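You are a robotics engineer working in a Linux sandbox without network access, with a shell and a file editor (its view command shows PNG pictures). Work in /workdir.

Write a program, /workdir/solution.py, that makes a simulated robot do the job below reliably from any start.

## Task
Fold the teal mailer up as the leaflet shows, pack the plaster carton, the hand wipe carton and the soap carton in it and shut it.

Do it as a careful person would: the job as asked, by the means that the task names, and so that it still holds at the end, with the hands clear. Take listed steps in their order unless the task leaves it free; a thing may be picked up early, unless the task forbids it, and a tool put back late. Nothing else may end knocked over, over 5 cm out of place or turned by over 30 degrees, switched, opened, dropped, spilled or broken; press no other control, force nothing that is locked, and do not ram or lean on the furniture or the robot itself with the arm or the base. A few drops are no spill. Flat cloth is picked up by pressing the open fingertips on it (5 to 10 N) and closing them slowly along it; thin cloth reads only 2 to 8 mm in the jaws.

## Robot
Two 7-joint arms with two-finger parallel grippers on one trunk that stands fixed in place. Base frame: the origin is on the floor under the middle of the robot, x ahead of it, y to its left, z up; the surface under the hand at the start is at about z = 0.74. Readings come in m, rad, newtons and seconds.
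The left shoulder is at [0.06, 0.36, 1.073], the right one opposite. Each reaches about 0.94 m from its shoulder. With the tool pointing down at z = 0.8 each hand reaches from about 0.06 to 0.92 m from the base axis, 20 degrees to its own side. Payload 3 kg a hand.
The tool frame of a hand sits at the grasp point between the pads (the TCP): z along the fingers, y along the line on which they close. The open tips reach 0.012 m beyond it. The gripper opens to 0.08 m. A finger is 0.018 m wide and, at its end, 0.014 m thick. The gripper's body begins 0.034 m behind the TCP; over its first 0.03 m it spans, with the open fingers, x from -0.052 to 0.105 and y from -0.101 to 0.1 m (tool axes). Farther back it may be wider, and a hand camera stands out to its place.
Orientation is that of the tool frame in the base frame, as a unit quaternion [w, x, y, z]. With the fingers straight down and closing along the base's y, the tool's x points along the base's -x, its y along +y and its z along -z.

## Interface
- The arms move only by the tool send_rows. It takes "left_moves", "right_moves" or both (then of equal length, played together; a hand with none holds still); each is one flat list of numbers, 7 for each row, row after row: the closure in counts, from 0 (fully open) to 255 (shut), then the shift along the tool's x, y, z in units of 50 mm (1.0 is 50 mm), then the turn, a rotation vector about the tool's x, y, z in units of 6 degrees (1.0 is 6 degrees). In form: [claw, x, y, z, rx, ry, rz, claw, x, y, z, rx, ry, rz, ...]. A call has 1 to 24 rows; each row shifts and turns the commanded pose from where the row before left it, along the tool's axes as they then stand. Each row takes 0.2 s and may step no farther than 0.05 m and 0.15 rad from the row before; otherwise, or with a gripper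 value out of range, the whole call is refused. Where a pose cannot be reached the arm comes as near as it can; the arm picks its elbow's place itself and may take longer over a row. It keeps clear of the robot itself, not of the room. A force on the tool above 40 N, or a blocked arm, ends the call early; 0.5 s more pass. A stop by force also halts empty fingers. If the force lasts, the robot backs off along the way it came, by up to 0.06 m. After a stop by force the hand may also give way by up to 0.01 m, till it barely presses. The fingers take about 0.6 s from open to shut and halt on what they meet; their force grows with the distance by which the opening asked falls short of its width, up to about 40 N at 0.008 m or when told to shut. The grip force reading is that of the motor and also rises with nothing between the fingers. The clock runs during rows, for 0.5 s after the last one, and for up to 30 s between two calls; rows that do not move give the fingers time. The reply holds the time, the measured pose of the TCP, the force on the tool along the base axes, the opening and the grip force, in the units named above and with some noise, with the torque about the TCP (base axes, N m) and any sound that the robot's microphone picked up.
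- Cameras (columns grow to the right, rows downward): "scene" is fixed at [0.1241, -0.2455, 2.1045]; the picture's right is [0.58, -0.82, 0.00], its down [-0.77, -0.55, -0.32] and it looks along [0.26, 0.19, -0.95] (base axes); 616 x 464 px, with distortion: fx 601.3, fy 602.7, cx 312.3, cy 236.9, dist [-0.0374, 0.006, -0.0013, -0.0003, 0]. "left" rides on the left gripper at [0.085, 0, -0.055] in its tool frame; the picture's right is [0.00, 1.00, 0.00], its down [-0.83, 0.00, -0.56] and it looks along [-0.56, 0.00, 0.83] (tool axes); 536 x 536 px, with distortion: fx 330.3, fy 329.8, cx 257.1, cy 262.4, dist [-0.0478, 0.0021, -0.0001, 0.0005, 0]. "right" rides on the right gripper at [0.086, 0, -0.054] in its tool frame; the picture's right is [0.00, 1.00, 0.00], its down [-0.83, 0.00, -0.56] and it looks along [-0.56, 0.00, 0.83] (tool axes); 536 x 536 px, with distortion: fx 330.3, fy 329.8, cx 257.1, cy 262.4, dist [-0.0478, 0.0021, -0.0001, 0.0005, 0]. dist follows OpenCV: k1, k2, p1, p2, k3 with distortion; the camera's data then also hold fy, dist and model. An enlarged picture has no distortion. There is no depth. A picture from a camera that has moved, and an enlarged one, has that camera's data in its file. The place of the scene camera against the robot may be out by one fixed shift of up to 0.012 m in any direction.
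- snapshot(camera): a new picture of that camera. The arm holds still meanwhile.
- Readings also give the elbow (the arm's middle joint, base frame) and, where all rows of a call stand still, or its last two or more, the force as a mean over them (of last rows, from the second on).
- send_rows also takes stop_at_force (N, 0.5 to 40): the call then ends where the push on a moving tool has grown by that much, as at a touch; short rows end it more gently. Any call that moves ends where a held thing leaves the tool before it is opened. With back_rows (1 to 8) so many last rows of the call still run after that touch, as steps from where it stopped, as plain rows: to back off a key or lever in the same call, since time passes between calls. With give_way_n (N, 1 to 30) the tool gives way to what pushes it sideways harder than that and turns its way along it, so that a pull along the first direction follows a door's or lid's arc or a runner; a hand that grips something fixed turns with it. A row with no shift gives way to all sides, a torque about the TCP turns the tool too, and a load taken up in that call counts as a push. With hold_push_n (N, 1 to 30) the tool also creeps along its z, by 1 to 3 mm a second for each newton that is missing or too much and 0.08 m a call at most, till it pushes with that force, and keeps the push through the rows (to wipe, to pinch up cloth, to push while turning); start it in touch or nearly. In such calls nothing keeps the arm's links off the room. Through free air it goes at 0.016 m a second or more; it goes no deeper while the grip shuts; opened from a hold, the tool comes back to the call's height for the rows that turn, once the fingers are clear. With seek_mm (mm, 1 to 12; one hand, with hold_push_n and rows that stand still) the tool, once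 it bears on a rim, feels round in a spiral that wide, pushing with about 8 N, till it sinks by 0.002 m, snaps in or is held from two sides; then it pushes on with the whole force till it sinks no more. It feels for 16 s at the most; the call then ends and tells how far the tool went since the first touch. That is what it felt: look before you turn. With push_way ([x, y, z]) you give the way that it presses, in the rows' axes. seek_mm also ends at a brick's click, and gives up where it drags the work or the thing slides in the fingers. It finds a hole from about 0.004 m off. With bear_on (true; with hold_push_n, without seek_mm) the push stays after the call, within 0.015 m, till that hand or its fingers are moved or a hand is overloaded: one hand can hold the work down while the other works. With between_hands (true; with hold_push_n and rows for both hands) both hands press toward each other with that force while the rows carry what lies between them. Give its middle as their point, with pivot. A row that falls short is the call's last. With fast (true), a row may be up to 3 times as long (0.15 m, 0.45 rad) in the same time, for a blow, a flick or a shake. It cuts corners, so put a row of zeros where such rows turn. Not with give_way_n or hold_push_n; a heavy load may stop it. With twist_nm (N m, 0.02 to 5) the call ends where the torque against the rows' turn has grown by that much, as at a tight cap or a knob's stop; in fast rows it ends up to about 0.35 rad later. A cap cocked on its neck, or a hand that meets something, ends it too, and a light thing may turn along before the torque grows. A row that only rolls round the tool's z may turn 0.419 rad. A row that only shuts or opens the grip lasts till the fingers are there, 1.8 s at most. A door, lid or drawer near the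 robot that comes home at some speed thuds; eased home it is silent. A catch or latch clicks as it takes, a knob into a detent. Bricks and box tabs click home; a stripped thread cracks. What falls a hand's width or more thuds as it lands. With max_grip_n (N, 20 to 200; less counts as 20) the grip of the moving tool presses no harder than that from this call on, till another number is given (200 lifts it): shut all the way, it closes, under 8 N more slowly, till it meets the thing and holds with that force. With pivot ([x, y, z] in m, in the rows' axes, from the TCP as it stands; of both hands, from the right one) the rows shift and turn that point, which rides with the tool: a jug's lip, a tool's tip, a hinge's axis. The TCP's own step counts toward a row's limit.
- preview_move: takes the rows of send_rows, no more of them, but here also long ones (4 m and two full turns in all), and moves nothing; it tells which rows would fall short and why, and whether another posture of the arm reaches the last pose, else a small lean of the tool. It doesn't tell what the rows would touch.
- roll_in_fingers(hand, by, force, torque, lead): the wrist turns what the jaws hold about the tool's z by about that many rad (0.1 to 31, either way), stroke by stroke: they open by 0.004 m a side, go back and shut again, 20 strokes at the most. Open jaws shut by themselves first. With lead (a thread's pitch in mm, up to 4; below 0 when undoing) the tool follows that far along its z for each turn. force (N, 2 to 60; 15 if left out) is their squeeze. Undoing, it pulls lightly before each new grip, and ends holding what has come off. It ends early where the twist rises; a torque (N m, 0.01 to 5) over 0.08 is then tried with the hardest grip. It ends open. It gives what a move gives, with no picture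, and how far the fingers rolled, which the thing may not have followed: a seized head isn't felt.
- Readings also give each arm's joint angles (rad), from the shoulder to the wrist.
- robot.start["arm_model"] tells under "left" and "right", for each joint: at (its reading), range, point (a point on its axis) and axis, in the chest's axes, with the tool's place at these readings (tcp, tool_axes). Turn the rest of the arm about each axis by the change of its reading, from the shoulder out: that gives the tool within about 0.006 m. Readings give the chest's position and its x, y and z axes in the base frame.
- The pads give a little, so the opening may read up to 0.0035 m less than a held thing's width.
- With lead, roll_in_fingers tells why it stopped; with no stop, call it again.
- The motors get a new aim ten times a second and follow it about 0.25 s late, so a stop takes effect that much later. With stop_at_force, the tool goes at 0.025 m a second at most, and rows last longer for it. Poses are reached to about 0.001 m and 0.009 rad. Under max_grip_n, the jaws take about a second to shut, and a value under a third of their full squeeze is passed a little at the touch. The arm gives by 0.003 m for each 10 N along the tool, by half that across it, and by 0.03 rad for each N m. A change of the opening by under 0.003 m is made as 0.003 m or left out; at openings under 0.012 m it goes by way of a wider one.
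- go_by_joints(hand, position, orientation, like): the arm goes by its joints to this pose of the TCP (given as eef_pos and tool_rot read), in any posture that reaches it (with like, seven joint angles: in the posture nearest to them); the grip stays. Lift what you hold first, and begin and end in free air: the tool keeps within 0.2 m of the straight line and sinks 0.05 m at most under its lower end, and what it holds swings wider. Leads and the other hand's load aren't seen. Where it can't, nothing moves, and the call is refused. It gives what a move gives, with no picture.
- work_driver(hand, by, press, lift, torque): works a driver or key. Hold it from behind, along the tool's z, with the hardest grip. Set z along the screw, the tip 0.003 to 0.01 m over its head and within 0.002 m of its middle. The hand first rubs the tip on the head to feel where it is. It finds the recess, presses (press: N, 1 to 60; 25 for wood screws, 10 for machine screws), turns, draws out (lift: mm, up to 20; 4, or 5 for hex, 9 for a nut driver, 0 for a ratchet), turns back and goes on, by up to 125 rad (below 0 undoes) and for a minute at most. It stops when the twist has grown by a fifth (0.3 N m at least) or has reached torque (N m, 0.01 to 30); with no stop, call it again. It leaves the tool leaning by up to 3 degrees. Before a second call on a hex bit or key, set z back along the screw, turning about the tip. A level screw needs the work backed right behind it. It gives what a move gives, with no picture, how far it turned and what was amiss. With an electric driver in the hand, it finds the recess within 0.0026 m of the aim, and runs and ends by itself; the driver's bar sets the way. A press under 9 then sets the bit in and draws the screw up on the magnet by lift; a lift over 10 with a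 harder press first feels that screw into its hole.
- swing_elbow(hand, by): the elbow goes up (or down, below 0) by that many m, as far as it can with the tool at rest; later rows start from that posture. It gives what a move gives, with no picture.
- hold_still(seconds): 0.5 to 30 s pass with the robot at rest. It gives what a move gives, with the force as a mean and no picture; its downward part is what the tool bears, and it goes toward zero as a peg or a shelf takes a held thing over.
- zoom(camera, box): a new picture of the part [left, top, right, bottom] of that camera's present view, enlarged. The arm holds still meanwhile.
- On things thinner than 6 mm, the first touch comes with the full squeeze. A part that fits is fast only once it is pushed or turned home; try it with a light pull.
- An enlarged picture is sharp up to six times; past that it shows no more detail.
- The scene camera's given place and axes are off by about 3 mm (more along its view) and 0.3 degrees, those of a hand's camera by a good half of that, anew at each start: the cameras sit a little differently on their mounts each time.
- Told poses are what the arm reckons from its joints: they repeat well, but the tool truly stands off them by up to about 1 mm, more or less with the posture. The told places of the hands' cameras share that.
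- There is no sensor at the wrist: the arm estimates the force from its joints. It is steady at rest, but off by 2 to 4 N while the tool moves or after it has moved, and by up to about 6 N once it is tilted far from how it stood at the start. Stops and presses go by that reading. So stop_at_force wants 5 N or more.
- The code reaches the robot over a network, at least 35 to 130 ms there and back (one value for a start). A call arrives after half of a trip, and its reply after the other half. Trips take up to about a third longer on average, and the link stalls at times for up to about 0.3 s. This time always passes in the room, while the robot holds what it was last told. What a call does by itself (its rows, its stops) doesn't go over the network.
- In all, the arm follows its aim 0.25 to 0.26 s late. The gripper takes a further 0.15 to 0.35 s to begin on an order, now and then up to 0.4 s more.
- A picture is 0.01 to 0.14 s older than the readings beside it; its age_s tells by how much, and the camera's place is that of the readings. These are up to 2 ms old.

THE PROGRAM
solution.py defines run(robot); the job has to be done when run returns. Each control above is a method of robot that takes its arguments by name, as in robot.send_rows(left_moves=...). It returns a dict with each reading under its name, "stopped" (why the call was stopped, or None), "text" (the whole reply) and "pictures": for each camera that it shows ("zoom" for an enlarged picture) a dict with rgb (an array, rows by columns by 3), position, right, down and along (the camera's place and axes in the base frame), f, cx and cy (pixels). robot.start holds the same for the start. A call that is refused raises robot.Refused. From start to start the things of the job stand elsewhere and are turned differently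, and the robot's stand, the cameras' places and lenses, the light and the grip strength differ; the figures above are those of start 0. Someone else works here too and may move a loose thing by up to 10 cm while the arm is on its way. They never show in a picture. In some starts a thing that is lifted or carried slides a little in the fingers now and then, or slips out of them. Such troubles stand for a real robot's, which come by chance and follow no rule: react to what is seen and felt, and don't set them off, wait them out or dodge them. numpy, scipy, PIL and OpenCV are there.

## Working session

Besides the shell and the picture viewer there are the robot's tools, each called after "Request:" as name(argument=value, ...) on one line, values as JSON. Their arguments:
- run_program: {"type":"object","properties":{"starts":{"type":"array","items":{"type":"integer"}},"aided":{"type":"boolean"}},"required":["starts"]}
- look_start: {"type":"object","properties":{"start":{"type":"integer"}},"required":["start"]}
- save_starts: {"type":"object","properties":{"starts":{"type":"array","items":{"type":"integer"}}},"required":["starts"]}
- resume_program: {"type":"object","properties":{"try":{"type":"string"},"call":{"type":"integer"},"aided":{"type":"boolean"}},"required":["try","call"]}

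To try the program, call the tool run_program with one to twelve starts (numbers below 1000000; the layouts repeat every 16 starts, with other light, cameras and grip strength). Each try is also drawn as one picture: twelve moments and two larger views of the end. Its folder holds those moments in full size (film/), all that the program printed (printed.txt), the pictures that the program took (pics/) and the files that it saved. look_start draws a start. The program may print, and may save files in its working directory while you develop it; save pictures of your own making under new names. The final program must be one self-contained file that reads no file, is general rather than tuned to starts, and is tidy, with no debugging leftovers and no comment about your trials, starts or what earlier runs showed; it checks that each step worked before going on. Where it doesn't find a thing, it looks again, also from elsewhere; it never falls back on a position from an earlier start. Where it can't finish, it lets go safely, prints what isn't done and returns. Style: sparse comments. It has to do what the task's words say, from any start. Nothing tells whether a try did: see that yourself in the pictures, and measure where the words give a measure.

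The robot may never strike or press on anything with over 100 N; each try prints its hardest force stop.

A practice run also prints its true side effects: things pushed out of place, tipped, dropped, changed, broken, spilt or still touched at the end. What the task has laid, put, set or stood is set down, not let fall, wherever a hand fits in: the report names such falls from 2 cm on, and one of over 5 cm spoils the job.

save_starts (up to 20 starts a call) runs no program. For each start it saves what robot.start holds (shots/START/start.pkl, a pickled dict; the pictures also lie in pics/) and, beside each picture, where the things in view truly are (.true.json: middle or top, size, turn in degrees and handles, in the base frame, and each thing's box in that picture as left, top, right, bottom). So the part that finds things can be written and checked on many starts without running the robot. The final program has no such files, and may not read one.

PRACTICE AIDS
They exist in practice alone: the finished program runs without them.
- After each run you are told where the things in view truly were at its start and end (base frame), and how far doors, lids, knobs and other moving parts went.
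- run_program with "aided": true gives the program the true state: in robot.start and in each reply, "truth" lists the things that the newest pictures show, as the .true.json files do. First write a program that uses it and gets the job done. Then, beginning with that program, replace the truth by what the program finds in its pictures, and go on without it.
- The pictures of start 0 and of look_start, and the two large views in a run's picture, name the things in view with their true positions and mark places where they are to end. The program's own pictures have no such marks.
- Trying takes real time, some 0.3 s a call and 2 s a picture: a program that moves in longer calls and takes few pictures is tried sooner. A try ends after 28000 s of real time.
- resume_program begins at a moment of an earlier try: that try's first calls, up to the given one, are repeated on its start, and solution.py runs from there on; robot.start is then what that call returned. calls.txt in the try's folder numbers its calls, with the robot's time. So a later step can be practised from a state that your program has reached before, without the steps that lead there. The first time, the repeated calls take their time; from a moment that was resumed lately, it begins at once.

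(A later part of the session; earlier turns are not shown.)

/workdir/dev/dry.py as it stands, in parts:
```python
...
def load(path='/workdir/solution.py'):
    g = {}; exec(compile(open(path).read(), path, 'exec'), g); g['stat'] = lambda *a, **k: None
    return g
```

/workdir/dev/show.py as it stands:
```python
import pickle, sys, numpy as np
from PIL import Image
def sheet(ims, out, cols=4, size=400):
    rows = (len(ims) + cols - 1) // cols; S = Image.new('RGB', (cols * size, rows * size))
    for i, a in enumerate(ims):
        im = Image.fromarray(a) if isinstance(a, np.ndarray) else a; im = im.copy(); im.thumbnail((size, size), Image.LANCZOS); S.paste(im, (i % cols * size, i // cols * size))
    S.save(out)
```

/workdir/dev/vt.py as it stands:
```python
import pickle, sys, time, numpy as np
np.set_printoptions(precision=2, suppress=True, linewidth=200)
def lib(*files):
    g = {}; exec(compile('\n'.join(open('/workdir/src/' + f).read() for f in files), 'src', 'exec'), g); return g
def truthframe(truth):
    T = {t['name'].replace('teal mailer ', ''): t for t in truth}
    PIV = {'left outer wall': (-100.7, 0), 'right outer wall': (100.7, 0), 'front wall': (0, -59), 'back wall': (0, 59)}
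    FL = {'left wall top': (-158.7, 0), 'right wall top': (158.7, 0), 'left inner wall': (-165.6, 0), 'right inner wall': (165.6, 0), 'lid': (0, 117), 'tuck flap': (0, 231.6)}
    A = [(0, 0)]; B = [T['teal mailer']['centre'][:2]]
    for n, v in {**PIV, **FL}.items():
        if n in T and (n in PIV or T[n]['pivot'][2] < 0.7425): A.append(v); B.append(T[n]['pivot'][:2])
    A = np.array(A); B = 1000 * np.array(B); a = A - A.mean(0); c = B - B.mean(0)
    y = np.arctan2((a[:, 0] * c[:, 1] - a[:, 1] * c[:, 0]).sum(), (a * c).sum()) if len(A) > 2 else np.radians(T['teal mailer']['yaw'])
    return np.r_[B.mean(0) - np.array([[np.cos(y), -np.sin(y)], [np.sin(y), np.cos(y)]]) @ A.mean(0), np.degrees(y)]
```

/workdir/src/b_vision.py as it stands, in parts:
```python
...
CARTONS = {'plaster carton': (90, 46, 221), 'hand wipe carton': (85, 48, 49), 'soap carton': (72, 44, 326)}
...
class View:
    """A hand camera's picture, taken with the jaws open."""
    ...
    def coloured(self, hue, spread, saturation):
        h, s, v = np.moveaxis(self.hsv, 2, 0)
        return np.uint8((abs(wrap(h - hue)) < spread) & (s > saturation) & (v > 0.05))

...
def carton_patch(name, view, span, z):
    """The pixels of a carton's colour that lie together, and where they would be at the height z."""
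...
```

View /workdir/tmp/pk.png

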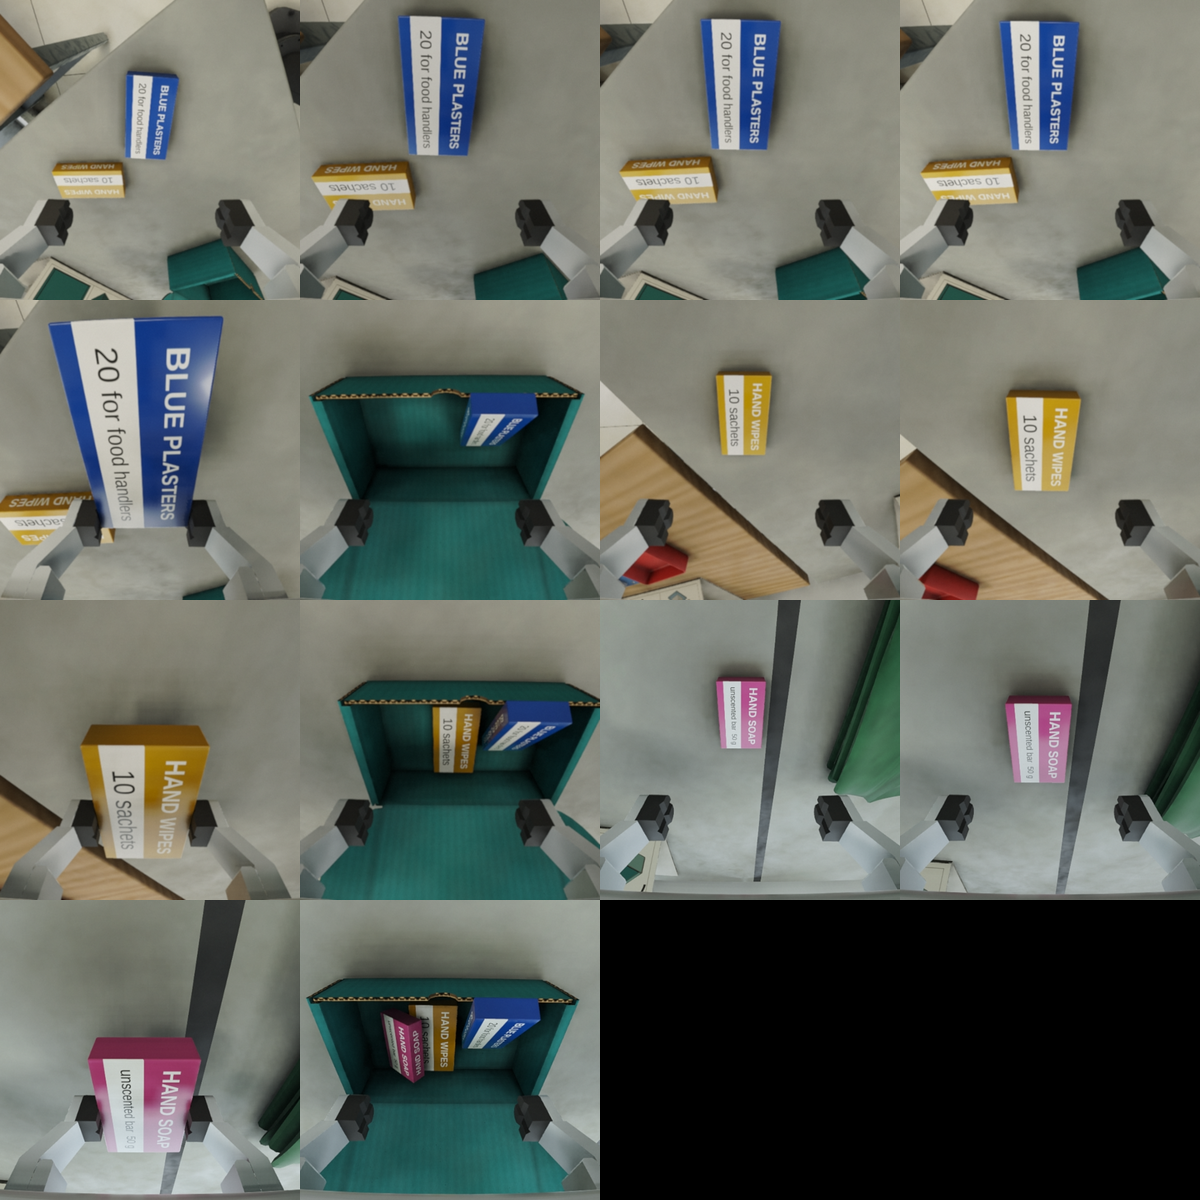

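```bash
cd /workdir && cat > dev/pk2.py <<'EOF'
import sys; sys.path.insert(0, '/workdir/dev')
from vt import *
from show import sheet
globals().update(lib('a_base.py', 'b_vision.py', 'c_poses.py'))
L = pickle.load(open('/workdir/runs/074_start13/log.pkl', 'rb')); lk = L['looks'][-1]; ims = []
for n, name, z in ((249, 'plaster carton', 0), (272, 'hand wipe carton', 0), (277, 'hand wipe carton', 28)):
    s = [s for s in L['shots'] if s['n'] == n][0]; v = View(s['pic'], s['cam'], np.array(lk['mounts'][s['cam']]))
    im = s['pic']['rgb'].copy(); m = v.coloured(CARTONS[name][2], 12, 0.22); im[m > 0] = (255, 0, 0)
    px, _ = carton_patch(name, v, lk['span'], z + 17); px = (px + .5).astype(int); im[px[:, 1], px[:, 0]] = (0, 255, 0); ims.append(im)
    h = v.hsv[px[:, 1], px[:, 0]]; print(name, np.percentile(h, [1, 10, 50, 90, 99], axis=0).T)
sheet(ims, '/workdir/tmp/pk.png', 3, 400)
EOF
python3 dev/pk2.py
```

```text
plaster carton [[219.97 221.8  223.19 226.11 228.74]
 [  0.11   0.28   0.75   0.85   0.89]
 [  0.23   0.52   0.57   0.69   0.83]]
hand wipe carton [[36.63 41.98 44.04 45.77 46.54]
 [ 0.12  0.31  0.6   0.89  0.94]
 [ 0.42  0.66  0.73  0.75  0.82]]
hand wipe carton [[34.45 38.27 41.81 43.98 44.61]
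 [ 0.12  0.4   0.86  0.95  1.  ]
 [ 0.44  0.57  0.63  0.68  0.76]]
```

View /workdir/tmp/pk.png

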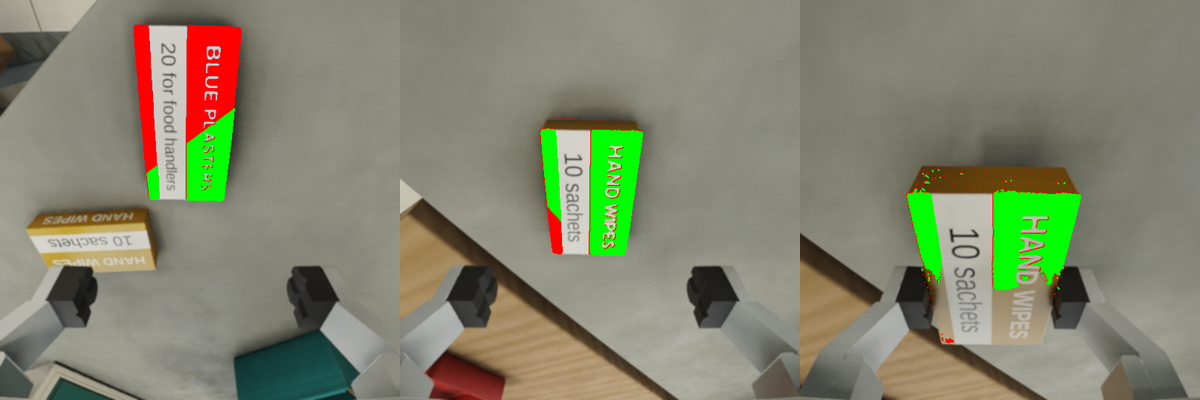

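```bash
cd /workdir && ls && wc -l src/*.py && cat src/a_base.py
```

```text
data
dev
pics
runs
shots
solution.py
src
start0
tmp
tools_montage.py
  219 src/a_base.py
  290 src/b_vision.py
  136 src/c_poses.py
  569 src/d_job.py
    1 src/r_state.py
   14 src/s1.py
   14 src/x_exp.py
   64 src/z_dev.py
 1307 total
"""Fold the teal mailer up, pack the three cartons in it and shut it.

Lengths are in mm and angles in degrees; heights count from the table. The mailer's frame has
its origin under the middle of its floor, x along the box and y toward the lid. Side +1 or -1
is the one at +x or -x.
"""
import cv2
import numpy as np
from scipy.optimize import least_squares
from scipy.spatial.transform import Rotation

TABLE = np.array([0.0, 0.0, 740.0])
HANDS = {'left': 1, 'right': -1}
TIP = np.array([9.0, 14.0, 12.3])  # half sizes of the shut fingertips and their reach past the TCP
TRAVEL = 270.0
ELBOW_OUT = [-1.5, 0.8, 1.8, 2.4, -0.9, 1.05, 0.9]


class Snag(Exception):
    """A move did not go as planned; the step may be tried again."""


class GiveUp(Exception):
    """A step cannot be finished."""


def sin(a):
    return np.sin(np.radians(a))


def cos(a):
    return np.cos(np.radians(a))


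def wrap(a, period=360):
    return (a + period / 2) % period - period / 2


def rx(a):
    return np.array([[1, 0, 0], [0, cos(a), -sin(a)], [0, sin(a), cos(a)]])


def ry(a):
    return np.array([[cos(a), 0, sin(a)], [0, 1, 0], [-sin(a), 0, cos(a)]])


def rz(a):
    return np.array([[cos(a), -sin(a), 0], [sin(a), cos(a), 0], [0, 0, 1]])


def tool(along, camera):
    """Tool axes with the fingers along one direction and the camera toward another."""
    z = np.array(along, float) / np.linalg.norm(along)
    x = np.array(camera, float) - z * np.dot(camera, z)
    x /= np.linalg.norm(x)
    return np.column_stack([x, np.cross(z, x), z])


def upright(azimuth):
    return tool((0, 0, -1), (cos(azimuth), sin(azimuth), 0))


def raised(pose, by):
    return pose[0] + [0, 0, by], pose[1]


def at_height(pose, z):
    return np.array([pose[0][0], pose[0][1], z]), pose[1]


class Frame:
    """A place and heading on the table."""

    def __init__(self, x, y, yaw):
        self.origin, self.yaw, self.axes = np.array([x, y, 0.0]), float(yaw), rz(yaw)

    def point(self, p):
        return self.origin + np.asarray(p, float) @ self.axes.T

    def local(self, p):
        return (np.asarray(p, float) - self.origin) @ self.axes

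    def pose(self, p, axes):
        return self.point(p), self.axes @ axes

    def sub(self, x, y, turn=0):
        return Frame(*self.point((x, y, 0))[:2], self.yaw + turn)

    def toward(self, other, part):
        xy = self.origin + part * (other.origin - self.origin)
        return Frame(xy[0], xy[1], self.yaw + part * wrap(other.yaw - self.yaw))


class Arms:
    """Moves the hands along lists of poses and keeps track of what they were told."""

    def __init__(self, robot):
        self.robot, self.reply, self.clicked = robot, robot.start, False
        self.told = {hand: self.pose(hand) for hand in HANDS}
        self.jaws = {hand: self.opening(hand) for hand in HANDS}

    def pose(self, hand):
        w, x, y, z = self.reply[hand + '_tool_rot']
        return 1000 * np.array(self.reply[hand + '_eef_pos']) - TABLE, Rotation.from_quat([x, y, z, w]).as_matrix()

    def force(self, hand):
        return np.array(self.reply[hand + '_contact_force'])

    def opening(self, hand):
        return 1000 * self.reply[hand + '_opening']

    def take(self, reply):
        self.reply = reply
        self.clicked |= any('heard' in line and 'click' in line for line in reply['text'].splitlines())

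    def dwell(self, seconds):
        self.take(self.robot.hold_still(seconds=seconds))

    def rows(self, ways, step):
        """Cut the hands' ways into rows, so that they pass their poses together."""
        ways = {hand: [self.told[hand]] + ([way] if isinstance(way, tuple) else way) for hand, way in ways.items()}
        rows = {hand: [] for hand in ways}
        for leg in range(1, max(map(len, ways.values()))):
            legs = {}
            for hand, way in ways.items():
                (p, axes), (q, goal) = way[min(leg, len(way)) - 1], way[min(leg, len(way) - 1)]
                legs[hand] = p, axes, q - p, Rotation.from_matrix(axes.T @ goal).as_rotvec()
            n = int(max(max(np.linalg.norm(shift) / step, np.linalg.norm(turn) / 0.14)
                        for _, _, shift, turn in legs.values()) - 1e-6) + 1
            for hand, (p, axes, shift, turn) in legs.items():
                rows[hand] += [(p + shift * k / n, axes @ Rotation.from_rotvec(turn * k / n).as_matrix())
                               for k in range(1, n + 1)]
        return rows

    def send(self, ways, **options):
        for hand, way in ways.items():
            (p, axes), numbers = self.told[hand], []
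            for q, goal in way:
                turn = Rotation.from_matrix(axes.T @ goal).as_rotvec(degrees=True)
                numbers += [np.clip(255 * (1 - self.jaws[hand] / 80), 0, 255), *(axes.T @ (q - p) / 50), *(turn / 6)]
                p, axes = q, goal
            self.told[hand], options[hand + '_moves'] = (p, axes), [float(n) for n in numbers]
        self.take(self.robot.send_rows(**options))
        why = self.reply['stopped']
        short = [hand for hand in ways if hand + ' hand out of reach' in self.reply['text']]
        for hand in HANDS:
            if hand in short or why and (hand in ways or 'limit' in why):
                self.told[hand] = self.pose(hand)
        if short:
            raise Snag('the %s hand fell short' % short[0])
        return why

    def move(self, ways, step=45, jaws=None, wait=0, retries=3, **options):
        """Play a pose or a list of poses for each hand in ways, taking up again after a force stop."""
        ways = self.rows(ways, step)
        for hand, way in ways.items():
            way += way[-1:] * wait
            length = len(way)
            if jaws is not None:
                self.jaws[hand] = jaws[hand] if isinstance(jaws, dict) else jaws
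        row = 0
        while row < length:
            idle = {hand: pose for hand, pose in self.told.items() if hand not in ways}
            why = self.send({hand: way[row:row + 24] for hand, way in ways.items()}, **options)
            if not why:
                row += 24
                continue
            retries -= 1
            if 'limit' not in why or retries < 0:
                raise Snag(why)
            row = max(0, row + int(why.split('row ')[1].split()[0]) - 3)
            for hand, pose in idle.items():
                if np.linalg.norm(pose[0] - self.told[hand][0]) > 2:
                    self.move({hand: pose}, step=1.5, retries=retries)
            self.move({hand: way[row] for hand, way in ways.items()}, step=3, retries=retries)

    def hop(self, goals, jaws=None):
        """Go up, then set the jaws while going across, then go down."""
        if any(self.told[hand][0][2] < TRAVEL - 1 for hand in goals):
            self.move({hand: at_height(self.told[hand], max(TRAVEL, self.told[hand][0][2])) for hand in goals})
        for hand in goals:
            if np.linalg.norm(self.told[hand][0] - self.pose(hand)[0]) > 2.5:
                self.told[hand] = self.pose(hand)
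        self.move({hand: [at_height(goal, max(TRAVEL, goal[0][2])), goal] for hand, goal in goals.items()}, jaws=jaws)

    def unfold(self, hand, pose):
        """Reach a pose by the joints, with the elbow out to the side."""
        x, y, z, w = Rotation.from_matrix(pose[1]).as_quat().tolist()
        self.take(self.robot.go_by_joints(hand=hand, position=((pose[0] + TABLE) / 1000).tolist(),
                                          orientation=[w, x, y, z], like=ELBOW_OUT))
        self.told[hand] = pose

    def elbows_out(self, hands=HANDS):
        """The forearms meet when the elbows stand straight up."""
        for hand in hands:
            p, axes = self.pose(hand)
            shoulder = np.array([60, 360 * HANDS[hand], 1073]) - TABLE
            line = p - 207 * axes[:, 2] - shoulder
            line /= np.linalg.norm(line)
            elbow = 1000 * np.array(self.reply[hand + '_elbow']) - TABLE - shoulder
            elbow -= line * (elbow @ line)
            top = np.linalg.norm(elbow) * np.sqrt(1 - line[2] ** 2)
            if elbow[2] > top * cos(36):
                self.take(self.robot.swing_elbow(hand=hand, by=float(top * cos(50) - elbow[2]) / 1000))

    def let_go(self):
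        """Open what is pinched, draw each hand back along its fingers and lift it."""
        for hand in HANDS:
            p, axes = self.told[hand]
            if p[2] > TRAVEL - 20:
                continue
            width = self.opening(hand)
            back = (p - 110 * axes[:, 2], axes)
            for way, options in (((p, axes), dict(jaws=min(80, width + 24) if width > 1.5 else 0, wait=3)),
                                 (back, dict(step=15)), (at_height(back, max(TRAVEL, back[0][2])), {})):
                try:
                    self.move({hand: way}, retries=1, **options)
                except Snag as snag:
                    print('while letting go:', snag)
```

```bash
cd /workdir && cat src/b_vision.py
```

```text
# name: (length, width, hue)
CARTONS = {'plaster carton': (90, 46, 221), 'hand wipe carton': (85, 48, 49), 'soap carton': (72, 44, 326)}
CARTON_HEIGHT = 17
SIDES = (1, -1)


def cut_pattern():
    """name: (parent, a point of the crease on one of the axes, outline in the flat blank)."""
    def mirror(half):
        return half + [(-x, y) for x, y in half[::-1]]

    tuck_corner = [(65.3 + 20 * cos(a), 264 + 20 * sin(a)) for a in (0, 30, 60, 90)]
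    panels = {'floor': (None, None, mirror([(100.7, -59), (100.7, 59)])),
              'front': ('floor', (0, -59), mirror([(97.3, -59), (97.3, -117.3), (10.5, -117.3), (7.5, -110), (1, -107)])),
              'back': ('floor', (0, 59), mirror([(97.3, 59), (97.3, 117)])),
              'lid': ('back', (0, 117), mirror([(89.5, 117), (89.5, 231.6)])),
              'tuck': ('lid', (0, 231.6), mirror([(85.3, 231.6)] + tuck_corner))}
    ear = [(97.3, 63), (149, 63), (153, 67), (153, 99.6), (128, 113.4), (97.3, 116)]
    wing = [(89.5, 120.5), (100.5, 123), (113, 132), (127, 148.5), (139, 168), (139, 208.4), (89.5, 226)]
    for s in SIDES:
        for name, parent, outline in (
                ('front ear', 'front', [(x, -y) for x, y in ear]), ('back ear', 'back', ear), ('wing', 'lid', wing),
                ('outer', 'floor', [(100.7, -60.4), (158.7, -60.4), (158.7, 60.4), (100.7, 60.4)]),
                ('top', ('outer', s), [(158.7, -57), (165.6, -56.6), (165.6, 56.6), (158.7, 57)]),
                ('inner', ('top', s), [(165.6, -56.6), (222.8, -53.5), (222.8, 53.5), (165.6, 56.6)])):
            panels[name, s] = parent, (s * outline[0][0], 0), [(s * x, y) for x, y in outline]
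    return panels


class Pattern:
    """The flat blank as a map of its panels and as points along their rims."""

    def __init__(self):
        self.panels = cut_pattern()
        self.names = list(self.panels)
        self.outlines = [np.array(outline, float) for _, _, outline in self.panels.values()]
        self.map = np.full((1300, 1300), -1, np.int16)
        for index, outline in enumerate(self.outlines):
            cv2.fillPoly(self.map, [np.int32(16 * (2 * outline + 650))], index, shift=4)
        rims = []
        for index, outline in enumerate(self.outlines):
            turn = np.sign(cv2.contourArea(np.float32(outline), oriented=True))
            for a, b in zip(outline, np.roll(outline, -1, axis=0)):
                length = np.linalg.norm(b - a)
                along, n = (b - a) / length, int(length / 5)
                rims += [(index, *(a + (b - a) * (k + 0.5) / n), 0, *along, 0, turn * along[1], -turn * along[0], 0)
                         for k in range(n)]
        rims = np.array(rims)
        self.owner, self.point, self.along, self.out = rims[:, 0].astype(int), rims[:, 1:4], rims[:, 4:7], rims[:, 7:]
        self.neighbour = self.panel_at(self.point + 0.9 * self.out)

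    def panel_at(self, points):
        column, row = np.moveaxis(np.clip(2 * points[..., :2] + 650.5, 0, 1299).astype(int), -1, 0)
        return self.map[row, column]


PATTERN = Pattern()


class Mailer:
    """Where the mailer lies and how far each crease is folded."""

    def __init__(self, frame, fold=None):
        self.frame, self.fold = frame, dict(fold or dict.fromkeys(PATTERN.names[1:], 0.0))

    def changed(self, shift=(0, 0, 0), folds=()):
        x, y, _ = self.frame.origin
        return Mailer(Frame(x + shift[0], y + shift[1], self.frame.yaw + shift[2]), {**self.fold, **dict(folds)})

    def placed(self):
        """For each panel, the axes and origin that carry its middle plane from the flat blank into the room."""
        placed = {'floor': (self.frame.axes, self.frame.point((0, 0, 1.5)))}
        for name, angle in self.fold.items():
            parent, (x, y), _ = PATTERN.panels[name]
            axes, origin = placed[parent]
            turned = axes @ (rx(np.sign(y) * angle) if y else ry(-np.sign(x) * angle))
            placed[name] = turned, origin + (axes - turned) @ (x, y, 0)
        return [np.array(part) for part in zip(*placed.values())]

    def outlines(self):
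        return [origin + outline @ axes[:, :2].T for outline, axes, origin in zip(PATTERN.outlines, *self.placed())]

    def rims(self, view):
        """The rim points that a view shows: their numbers, the faces they lie on, pixels, outward normals, spacing."""
        axes, origins = self.placed()
        own = axes[PATTERN.owner]
        points = origins[PATTERN.owner] + np.einsum('nij,nj->ni', own, PATTERN.point)
        face = 1.5 * np.sign(np.einsum('ni,ni->n', view.place - points, own[:, :, 2]))
        points += face[:, None] * own[:, :, 2]
        eye = np.einsum('pi,pij->pj', view.place - origins, axes)[:, None]
        rays = (points - view.place) @ axes
        part = -eye[..., 2] / (rays[..., 2] + 1e-9)
        panel = np.arange(len(axes))[:, None]
        hidden = (PATTERN.panel_at(eye + part[..., None] * rays) == panel) & (part > 0) & (part < 0.997)
        hidden = (hidden & (panel != PATTERN.owner)).any(axis=0)
        pixels = view.project(points)
        along, out = (view.project(points + np.einsum('nij,nj->ni', own, way)) - pixels
                      for way in (PATTERN.along, PATTERN.out))
        spacing = np.linalg.norm(along, axis=1) + 1e-9
        normals = along[:, ::-1] * [1, -1] / spacing[:, None]
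        normals *= np.sign(np.einsum('ni,ni->n', normals, out))[:, None]
        keep = np.flatnonzero(~hidden & (PATTERN.neighbour < 0) & (sample(view.clear, pixels) > 0))
        return keep, face[keep], pixels[keep], normals[keep], spacing[keep]

    def rim_points(self, numbers, faces):
        axes, origins = self.placed()
        owner = PATTERN.owner[numbers]
        return origins[owner] + np.einsum('nij,nj->ni', axes[owner], PATTERN.point[numbers] + np.outer(faces, (0, 0, 1)))


def sample(image, pixels):
    if not pixels.size:
        return np.zeros(pixels.shape[:-1] + image.shape[2:])
    flat = np.float32(pixels).reshape(len(pixels), -1, 2)
    return cv2.remap(image, flat, None, cv2.INTER_LINEAR).reshape(pixels.shape[:-1] + image.shape[2:])


class View:
    """A hand camera's picture, taken with the jaws open."""

    def __init__(self, picture, hand, mount):
        self.hand = hand
        self.told = 1000 * np.array(picture['position']) - TABLE, np.column_stack(
            [picture['right'], picture['down'], picture['along']])
        self.remount(mount)
        self.focus = np.array([picture['f'], picture.get('fy', picture['f'])])
        self.middle, self.dist = np.array([picture['cx'], picture['cy']]), picture.get('dist', np.zeros(5))
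        rgb = picture['rgb'].astype(np.float32)
        bright, dim = rgb.max(axis=2), rgb.min(axis=2)
        self.rgb = rgb = rgb * np.float32(0.55 / np.median(rgb[(dim > 0.75 * bright) & (bright > 60)], axis=0))
        self.hsv = cv2.cvtColor(cv2.GaussianBlur(rgb, (0, 0), 0.7), cv2.COLOR_RGB2HSV)
        x, y = np.moveaxis((np.dstack(np.indices(rgb.shape[:2])[::-1]) - self.middle) / self.focus, 2, 0)
        fingers = (y > 0.23) & (abs(x) > 0.32) | (y > 0.71)
        self.clear = cv2.erode(np.uint8(~fingers), np.ones((7, 7)), borderValue=0)
        self.teal = cv2.GaussianBlur(np.maximum(rgb[..., 1:].min(axis=2) - rgb[..., 0], 0), (0, 0), 0.7)
        self.blot = (self.coloured(187, 16, 0.3) * self.clear)[::2, ::2]

    def remount(self, mount):
        """Apply the camera's own shift and turn on its mount."""
        place, axes = self.told
        self.place = place + axes @ mount[:3]
        self.axes = axes @ Rotation.from_rotvec(mount[3:], degrees=True).as_matrix()

    def coloured(self, hue, spread, saturation):
        h, s, v = np.moveaxis(self.hsv, 2, 0)
        return np.uint8((abs(wrap(h - hue)) < spread) & (s > saturation) & (v > 0.05))

    def project(self, points):
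        local = (points - self.place) @ self.axes
        x, y = np.moveaxis(np.clip(local[..., :2] / np.maximum(local[..., 2:], 1), -2, 2), -1, 0)
        (k1, k2, p1, p2, k3), rr = self.dist, x * x + y * y
        scale = 1 + rr * (k1 + rr * (k2 + rr * k3))
        return self.middle + self.focus * np.stack([x * scale + 2 * p1 * x * y + p2 * (rr + 2 * x * x),
                                                    y * scale + 2 * p2 * x * y + p1 * (rr + 2 * y * y)], axis=-1)

    def ground(self, pixels, z=0):
        flat = cv2.undistortPoints(((pixels - self.middle) / self.focus)[:, None], np.eye(3), np.array(self.dist))[:, 0]
        rays = np.column_stack([flat, np.ones(len(flat))]) @ self.axes.T
        return self.place + rays * (z - self.place[2]) / np.minimum(rays[:, 2:], -1e-3)


def mismatch(mailer, views):
    """How much the mailer's silhouette differs from the teal in the views, as a part of its area."""
    outlines, wrong, area = mailer.outlines(), 0, 1
    ends = np.cumsum([len(outline) for outline in outlines])[:-1]
    for view in views:
        drawn = np.zeros_like(view.blot)
        for polygon in np.split(np.int32(8 * view.project(np.vstack(outlines))), ends):
            cv2.fillPoly(drawn, [polygon], 1, shift=4)
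        wrong += cv2.countNonZero((drawn & view.clear[::2, ::2]) ^ view.blot)
        area += cv2.countNonZero(view.blot)
    return wrong / area


def shuffle(mailer, views, steps):
    """Shift and turn the mailer for as long as its silhouette fits better."""
    best = mismatch(mailer, views)
    for step in steps:
        while True:
            tries = [mailer.changed(way * step * [1, 1, 0.4]) for way in np.vstack([np.eye(3), -np.eye(3)])]
            costs = [mismatch(other, views) for other in tries]
            if min(costs) >= best:
                break
            best, mailer = min(costs), tries[np.argmin(costs)]
    return mailer


def search(mailer, views):
    """Find the mailer, folded as it is, anywhere in the views."""
    blobs = []
    for view in views:
        count, labels, sizes, _ = cv2.connectedComponentsWithStats(view.blot)
        if count > 1:
            blobs.append(view.ground(2.0 * np.argwhere(labels == 1 + sizes[1:, 4].argmax())[:, ::-1]))
    if not blobs:
        return mailer
    middle = np.median(np.vstack(blobs), axis=0)
    own = mailer.frame.local(np.vstack(mailer.outlines()).mean(axis=0))
    tries = [shuffle(Mailer(Frame(*(middle - rz(yaw) @ own)[:2], yaw), mailer.fold), views, (32, 16))
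             for yaw in range(0, 360, 30)]
    return shuffle(min(tries, key=lambda other: mismatch(other, views)), views, (8, 4, 2))


def match_rims(mailer, view, reach):
    """Follow each rim point's normal to the place where the teal ends."""
    numbers, faces, pixels, normals, spacing = mailer.rims(view)
    offsets = np.arange(-reach - 0.5, reach + 0.6, 0.5)
    profile = sample(view.teal, pixels[:, None] + offsets[:, None] * normals[:, None])
    drop = np.maximum(profile[:, :-2] - profile[:, 2:], 0) / (profile.max(axis=1, keepdims=True) + 0.03)
    offsets = offsets[1:-1]
    peak = offsets[(drop * np.exp(-(offsets / reach) ** 2)).argmax(axis=1)]
    near = drop ** 2 * (abs(offsets - peak[:, None]) <= 1.5) + 1e-12
    found = pixels + normals * (near @ offsets / near.sum(axis=1))[:, None]
    beyond = sample(view.teal, found + 4 * normals) / (profile.max(axis=1) + 0.03)
    weights = np.clip(drop.max(axis=1) / 0.1 - 0.5, 0, 1) * np.minimum(spacing, 1) * np.clip(1.2 - beyond, 0.3, 1)
    return numbers, faces, found, normals, weights


def rim_misses(mailer, view, match):
    numbers, faces, found, normals, weights = match
    return weights * np.einsum('ni,ni->n', view.project(mailer.rim_points(numbers, faces)) - found, normals)


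def calibrate(blank, views):
    """Fit the flat blank's place together with how both cameras sit on their mounts."""
    def unpack(numbers):
        mounts = dict(zip(HANDS, numbers[3:].reshape(2, 6) * [2, 2, 2, 0.2, 0.2, 0.2]))
        for view in views:
            view.remount(mounts[view.hand])
        return blank.changed(numbers[:3]), mounts

    def misses(numbers):
        mailer = unpack(numbers)[0]
        return np.concatenate([rim_misses(mailer, *pair) for pair in zip(views, matches)] + [numbers[3:]])

    numbers = np.zeros(15)
    for reach in (9, 5, 3):
        matches = [match_rims(unpack(numbers)[0], view, reach) for view in views]
        numbers = least_squares(misses, numbers, loss='soft_l1', f_scale=0.5, max_nfev=8).x
    return unpack(numbers)


def carton_patch(name, view, span, z):
    """The pixels of a carton's colour that lie together, and where they would be at the height z."""
    mask = cv2.morphologyEx(view.coloured(CARTONS[name][2], 12, 0.22), cv2.MORPH_OPEN, np.ones((2, 2), np.uint8))
    pixels = np.argwhere(mask)[:, ::-1] - 0.5
    points = view.ground(pixels, z) if len(pixels) else np.zeros((0, 3))
    keep = (points[:, 0] > 230) & (points[:, 0] < 900) & (points[:, 1] > span[0] - 20) & (points[:, 1] < span[1] + 150)
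    pixels, points = pixels[keep], points[keep]
    if len(points) < 60:
        return None
    some = points[::len(points) // 60]
    middle = some[(np.linalg.norm(some[:, None] - some, axis=2) < 45).sum(axis=1).argmax()]
    for _ in range(3):
        keep = np.linalg.norm(points - middle, axis=1) < 72
        middle = points[keep].mean(axis=0)
    return pixels[keep], points[keep]


def find_carton(name, views, span, bottom=0):
    """The place of a carton that lies flat at the height bottom, and how badly it fits the best view."""
    length, width, _ = CARTONS[name]
    corners = np.array([(x * length / 2, y * width / 2, bottom + z) for x in SIDES for y in SIDES
                        for z in (0, CARTON_HEIGHT)])
    ways = np.array([(cos(a), sin(a)) for a in range(0, 360, 10)]).T
    best = None, np.inf
    for view in views:
        patch = carton_patch(name, view, span, bottom + CARTON_HEIGHT)
        if patch is None:
            continue
        (x, y), (a, b), yaw = cv2.minAreaRect(np.float32(patch[1][:, :2]))
        extent, scale = (patch[0] @ ways).max(axis=0), np.linalg.norm(patch[1][0] - view.place) / view.focus[0]
        fit = least_squares(lambda n: scale * ((view.project(Frame(*n).point(corners)) @ ways).max(axis=0) - extent),
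                            (x, y, yaw + 90 * (a < b)), loss='soft_l1')
        if np.abs(fit.fun).mean() < best[1]:
            best = Frame(*fit.x), np.abs(fit.fun).mean()
    return best


def table_end(view, side):
    """How far the bare table reaches along y on one side: to its edge or to the tape."""
    ys = side * np.arange(120.0, 680, 2)
    pixels = view.project(np.array([[(x, y, 0) for x in range(420, 760, 5)] for y in ys]))
    bare = (sample(view.clear, pixels) > 0) & (sample(cv2.dilate(view.blot, np.ones((5, 5))), pixels / 2) == 0)
    colours = np.log(sample(view.rgb, pixels) + 0.02)
    for k in range(len(ys) - 4):
        both = bare[k] & bare[k + 4]
        if both.sum() > 40 and np.median(np.abs(colours[k + 4] - colours[k])[both].max(axis=1)) > 0.1:
            return ys[k + 3]
    return None
```

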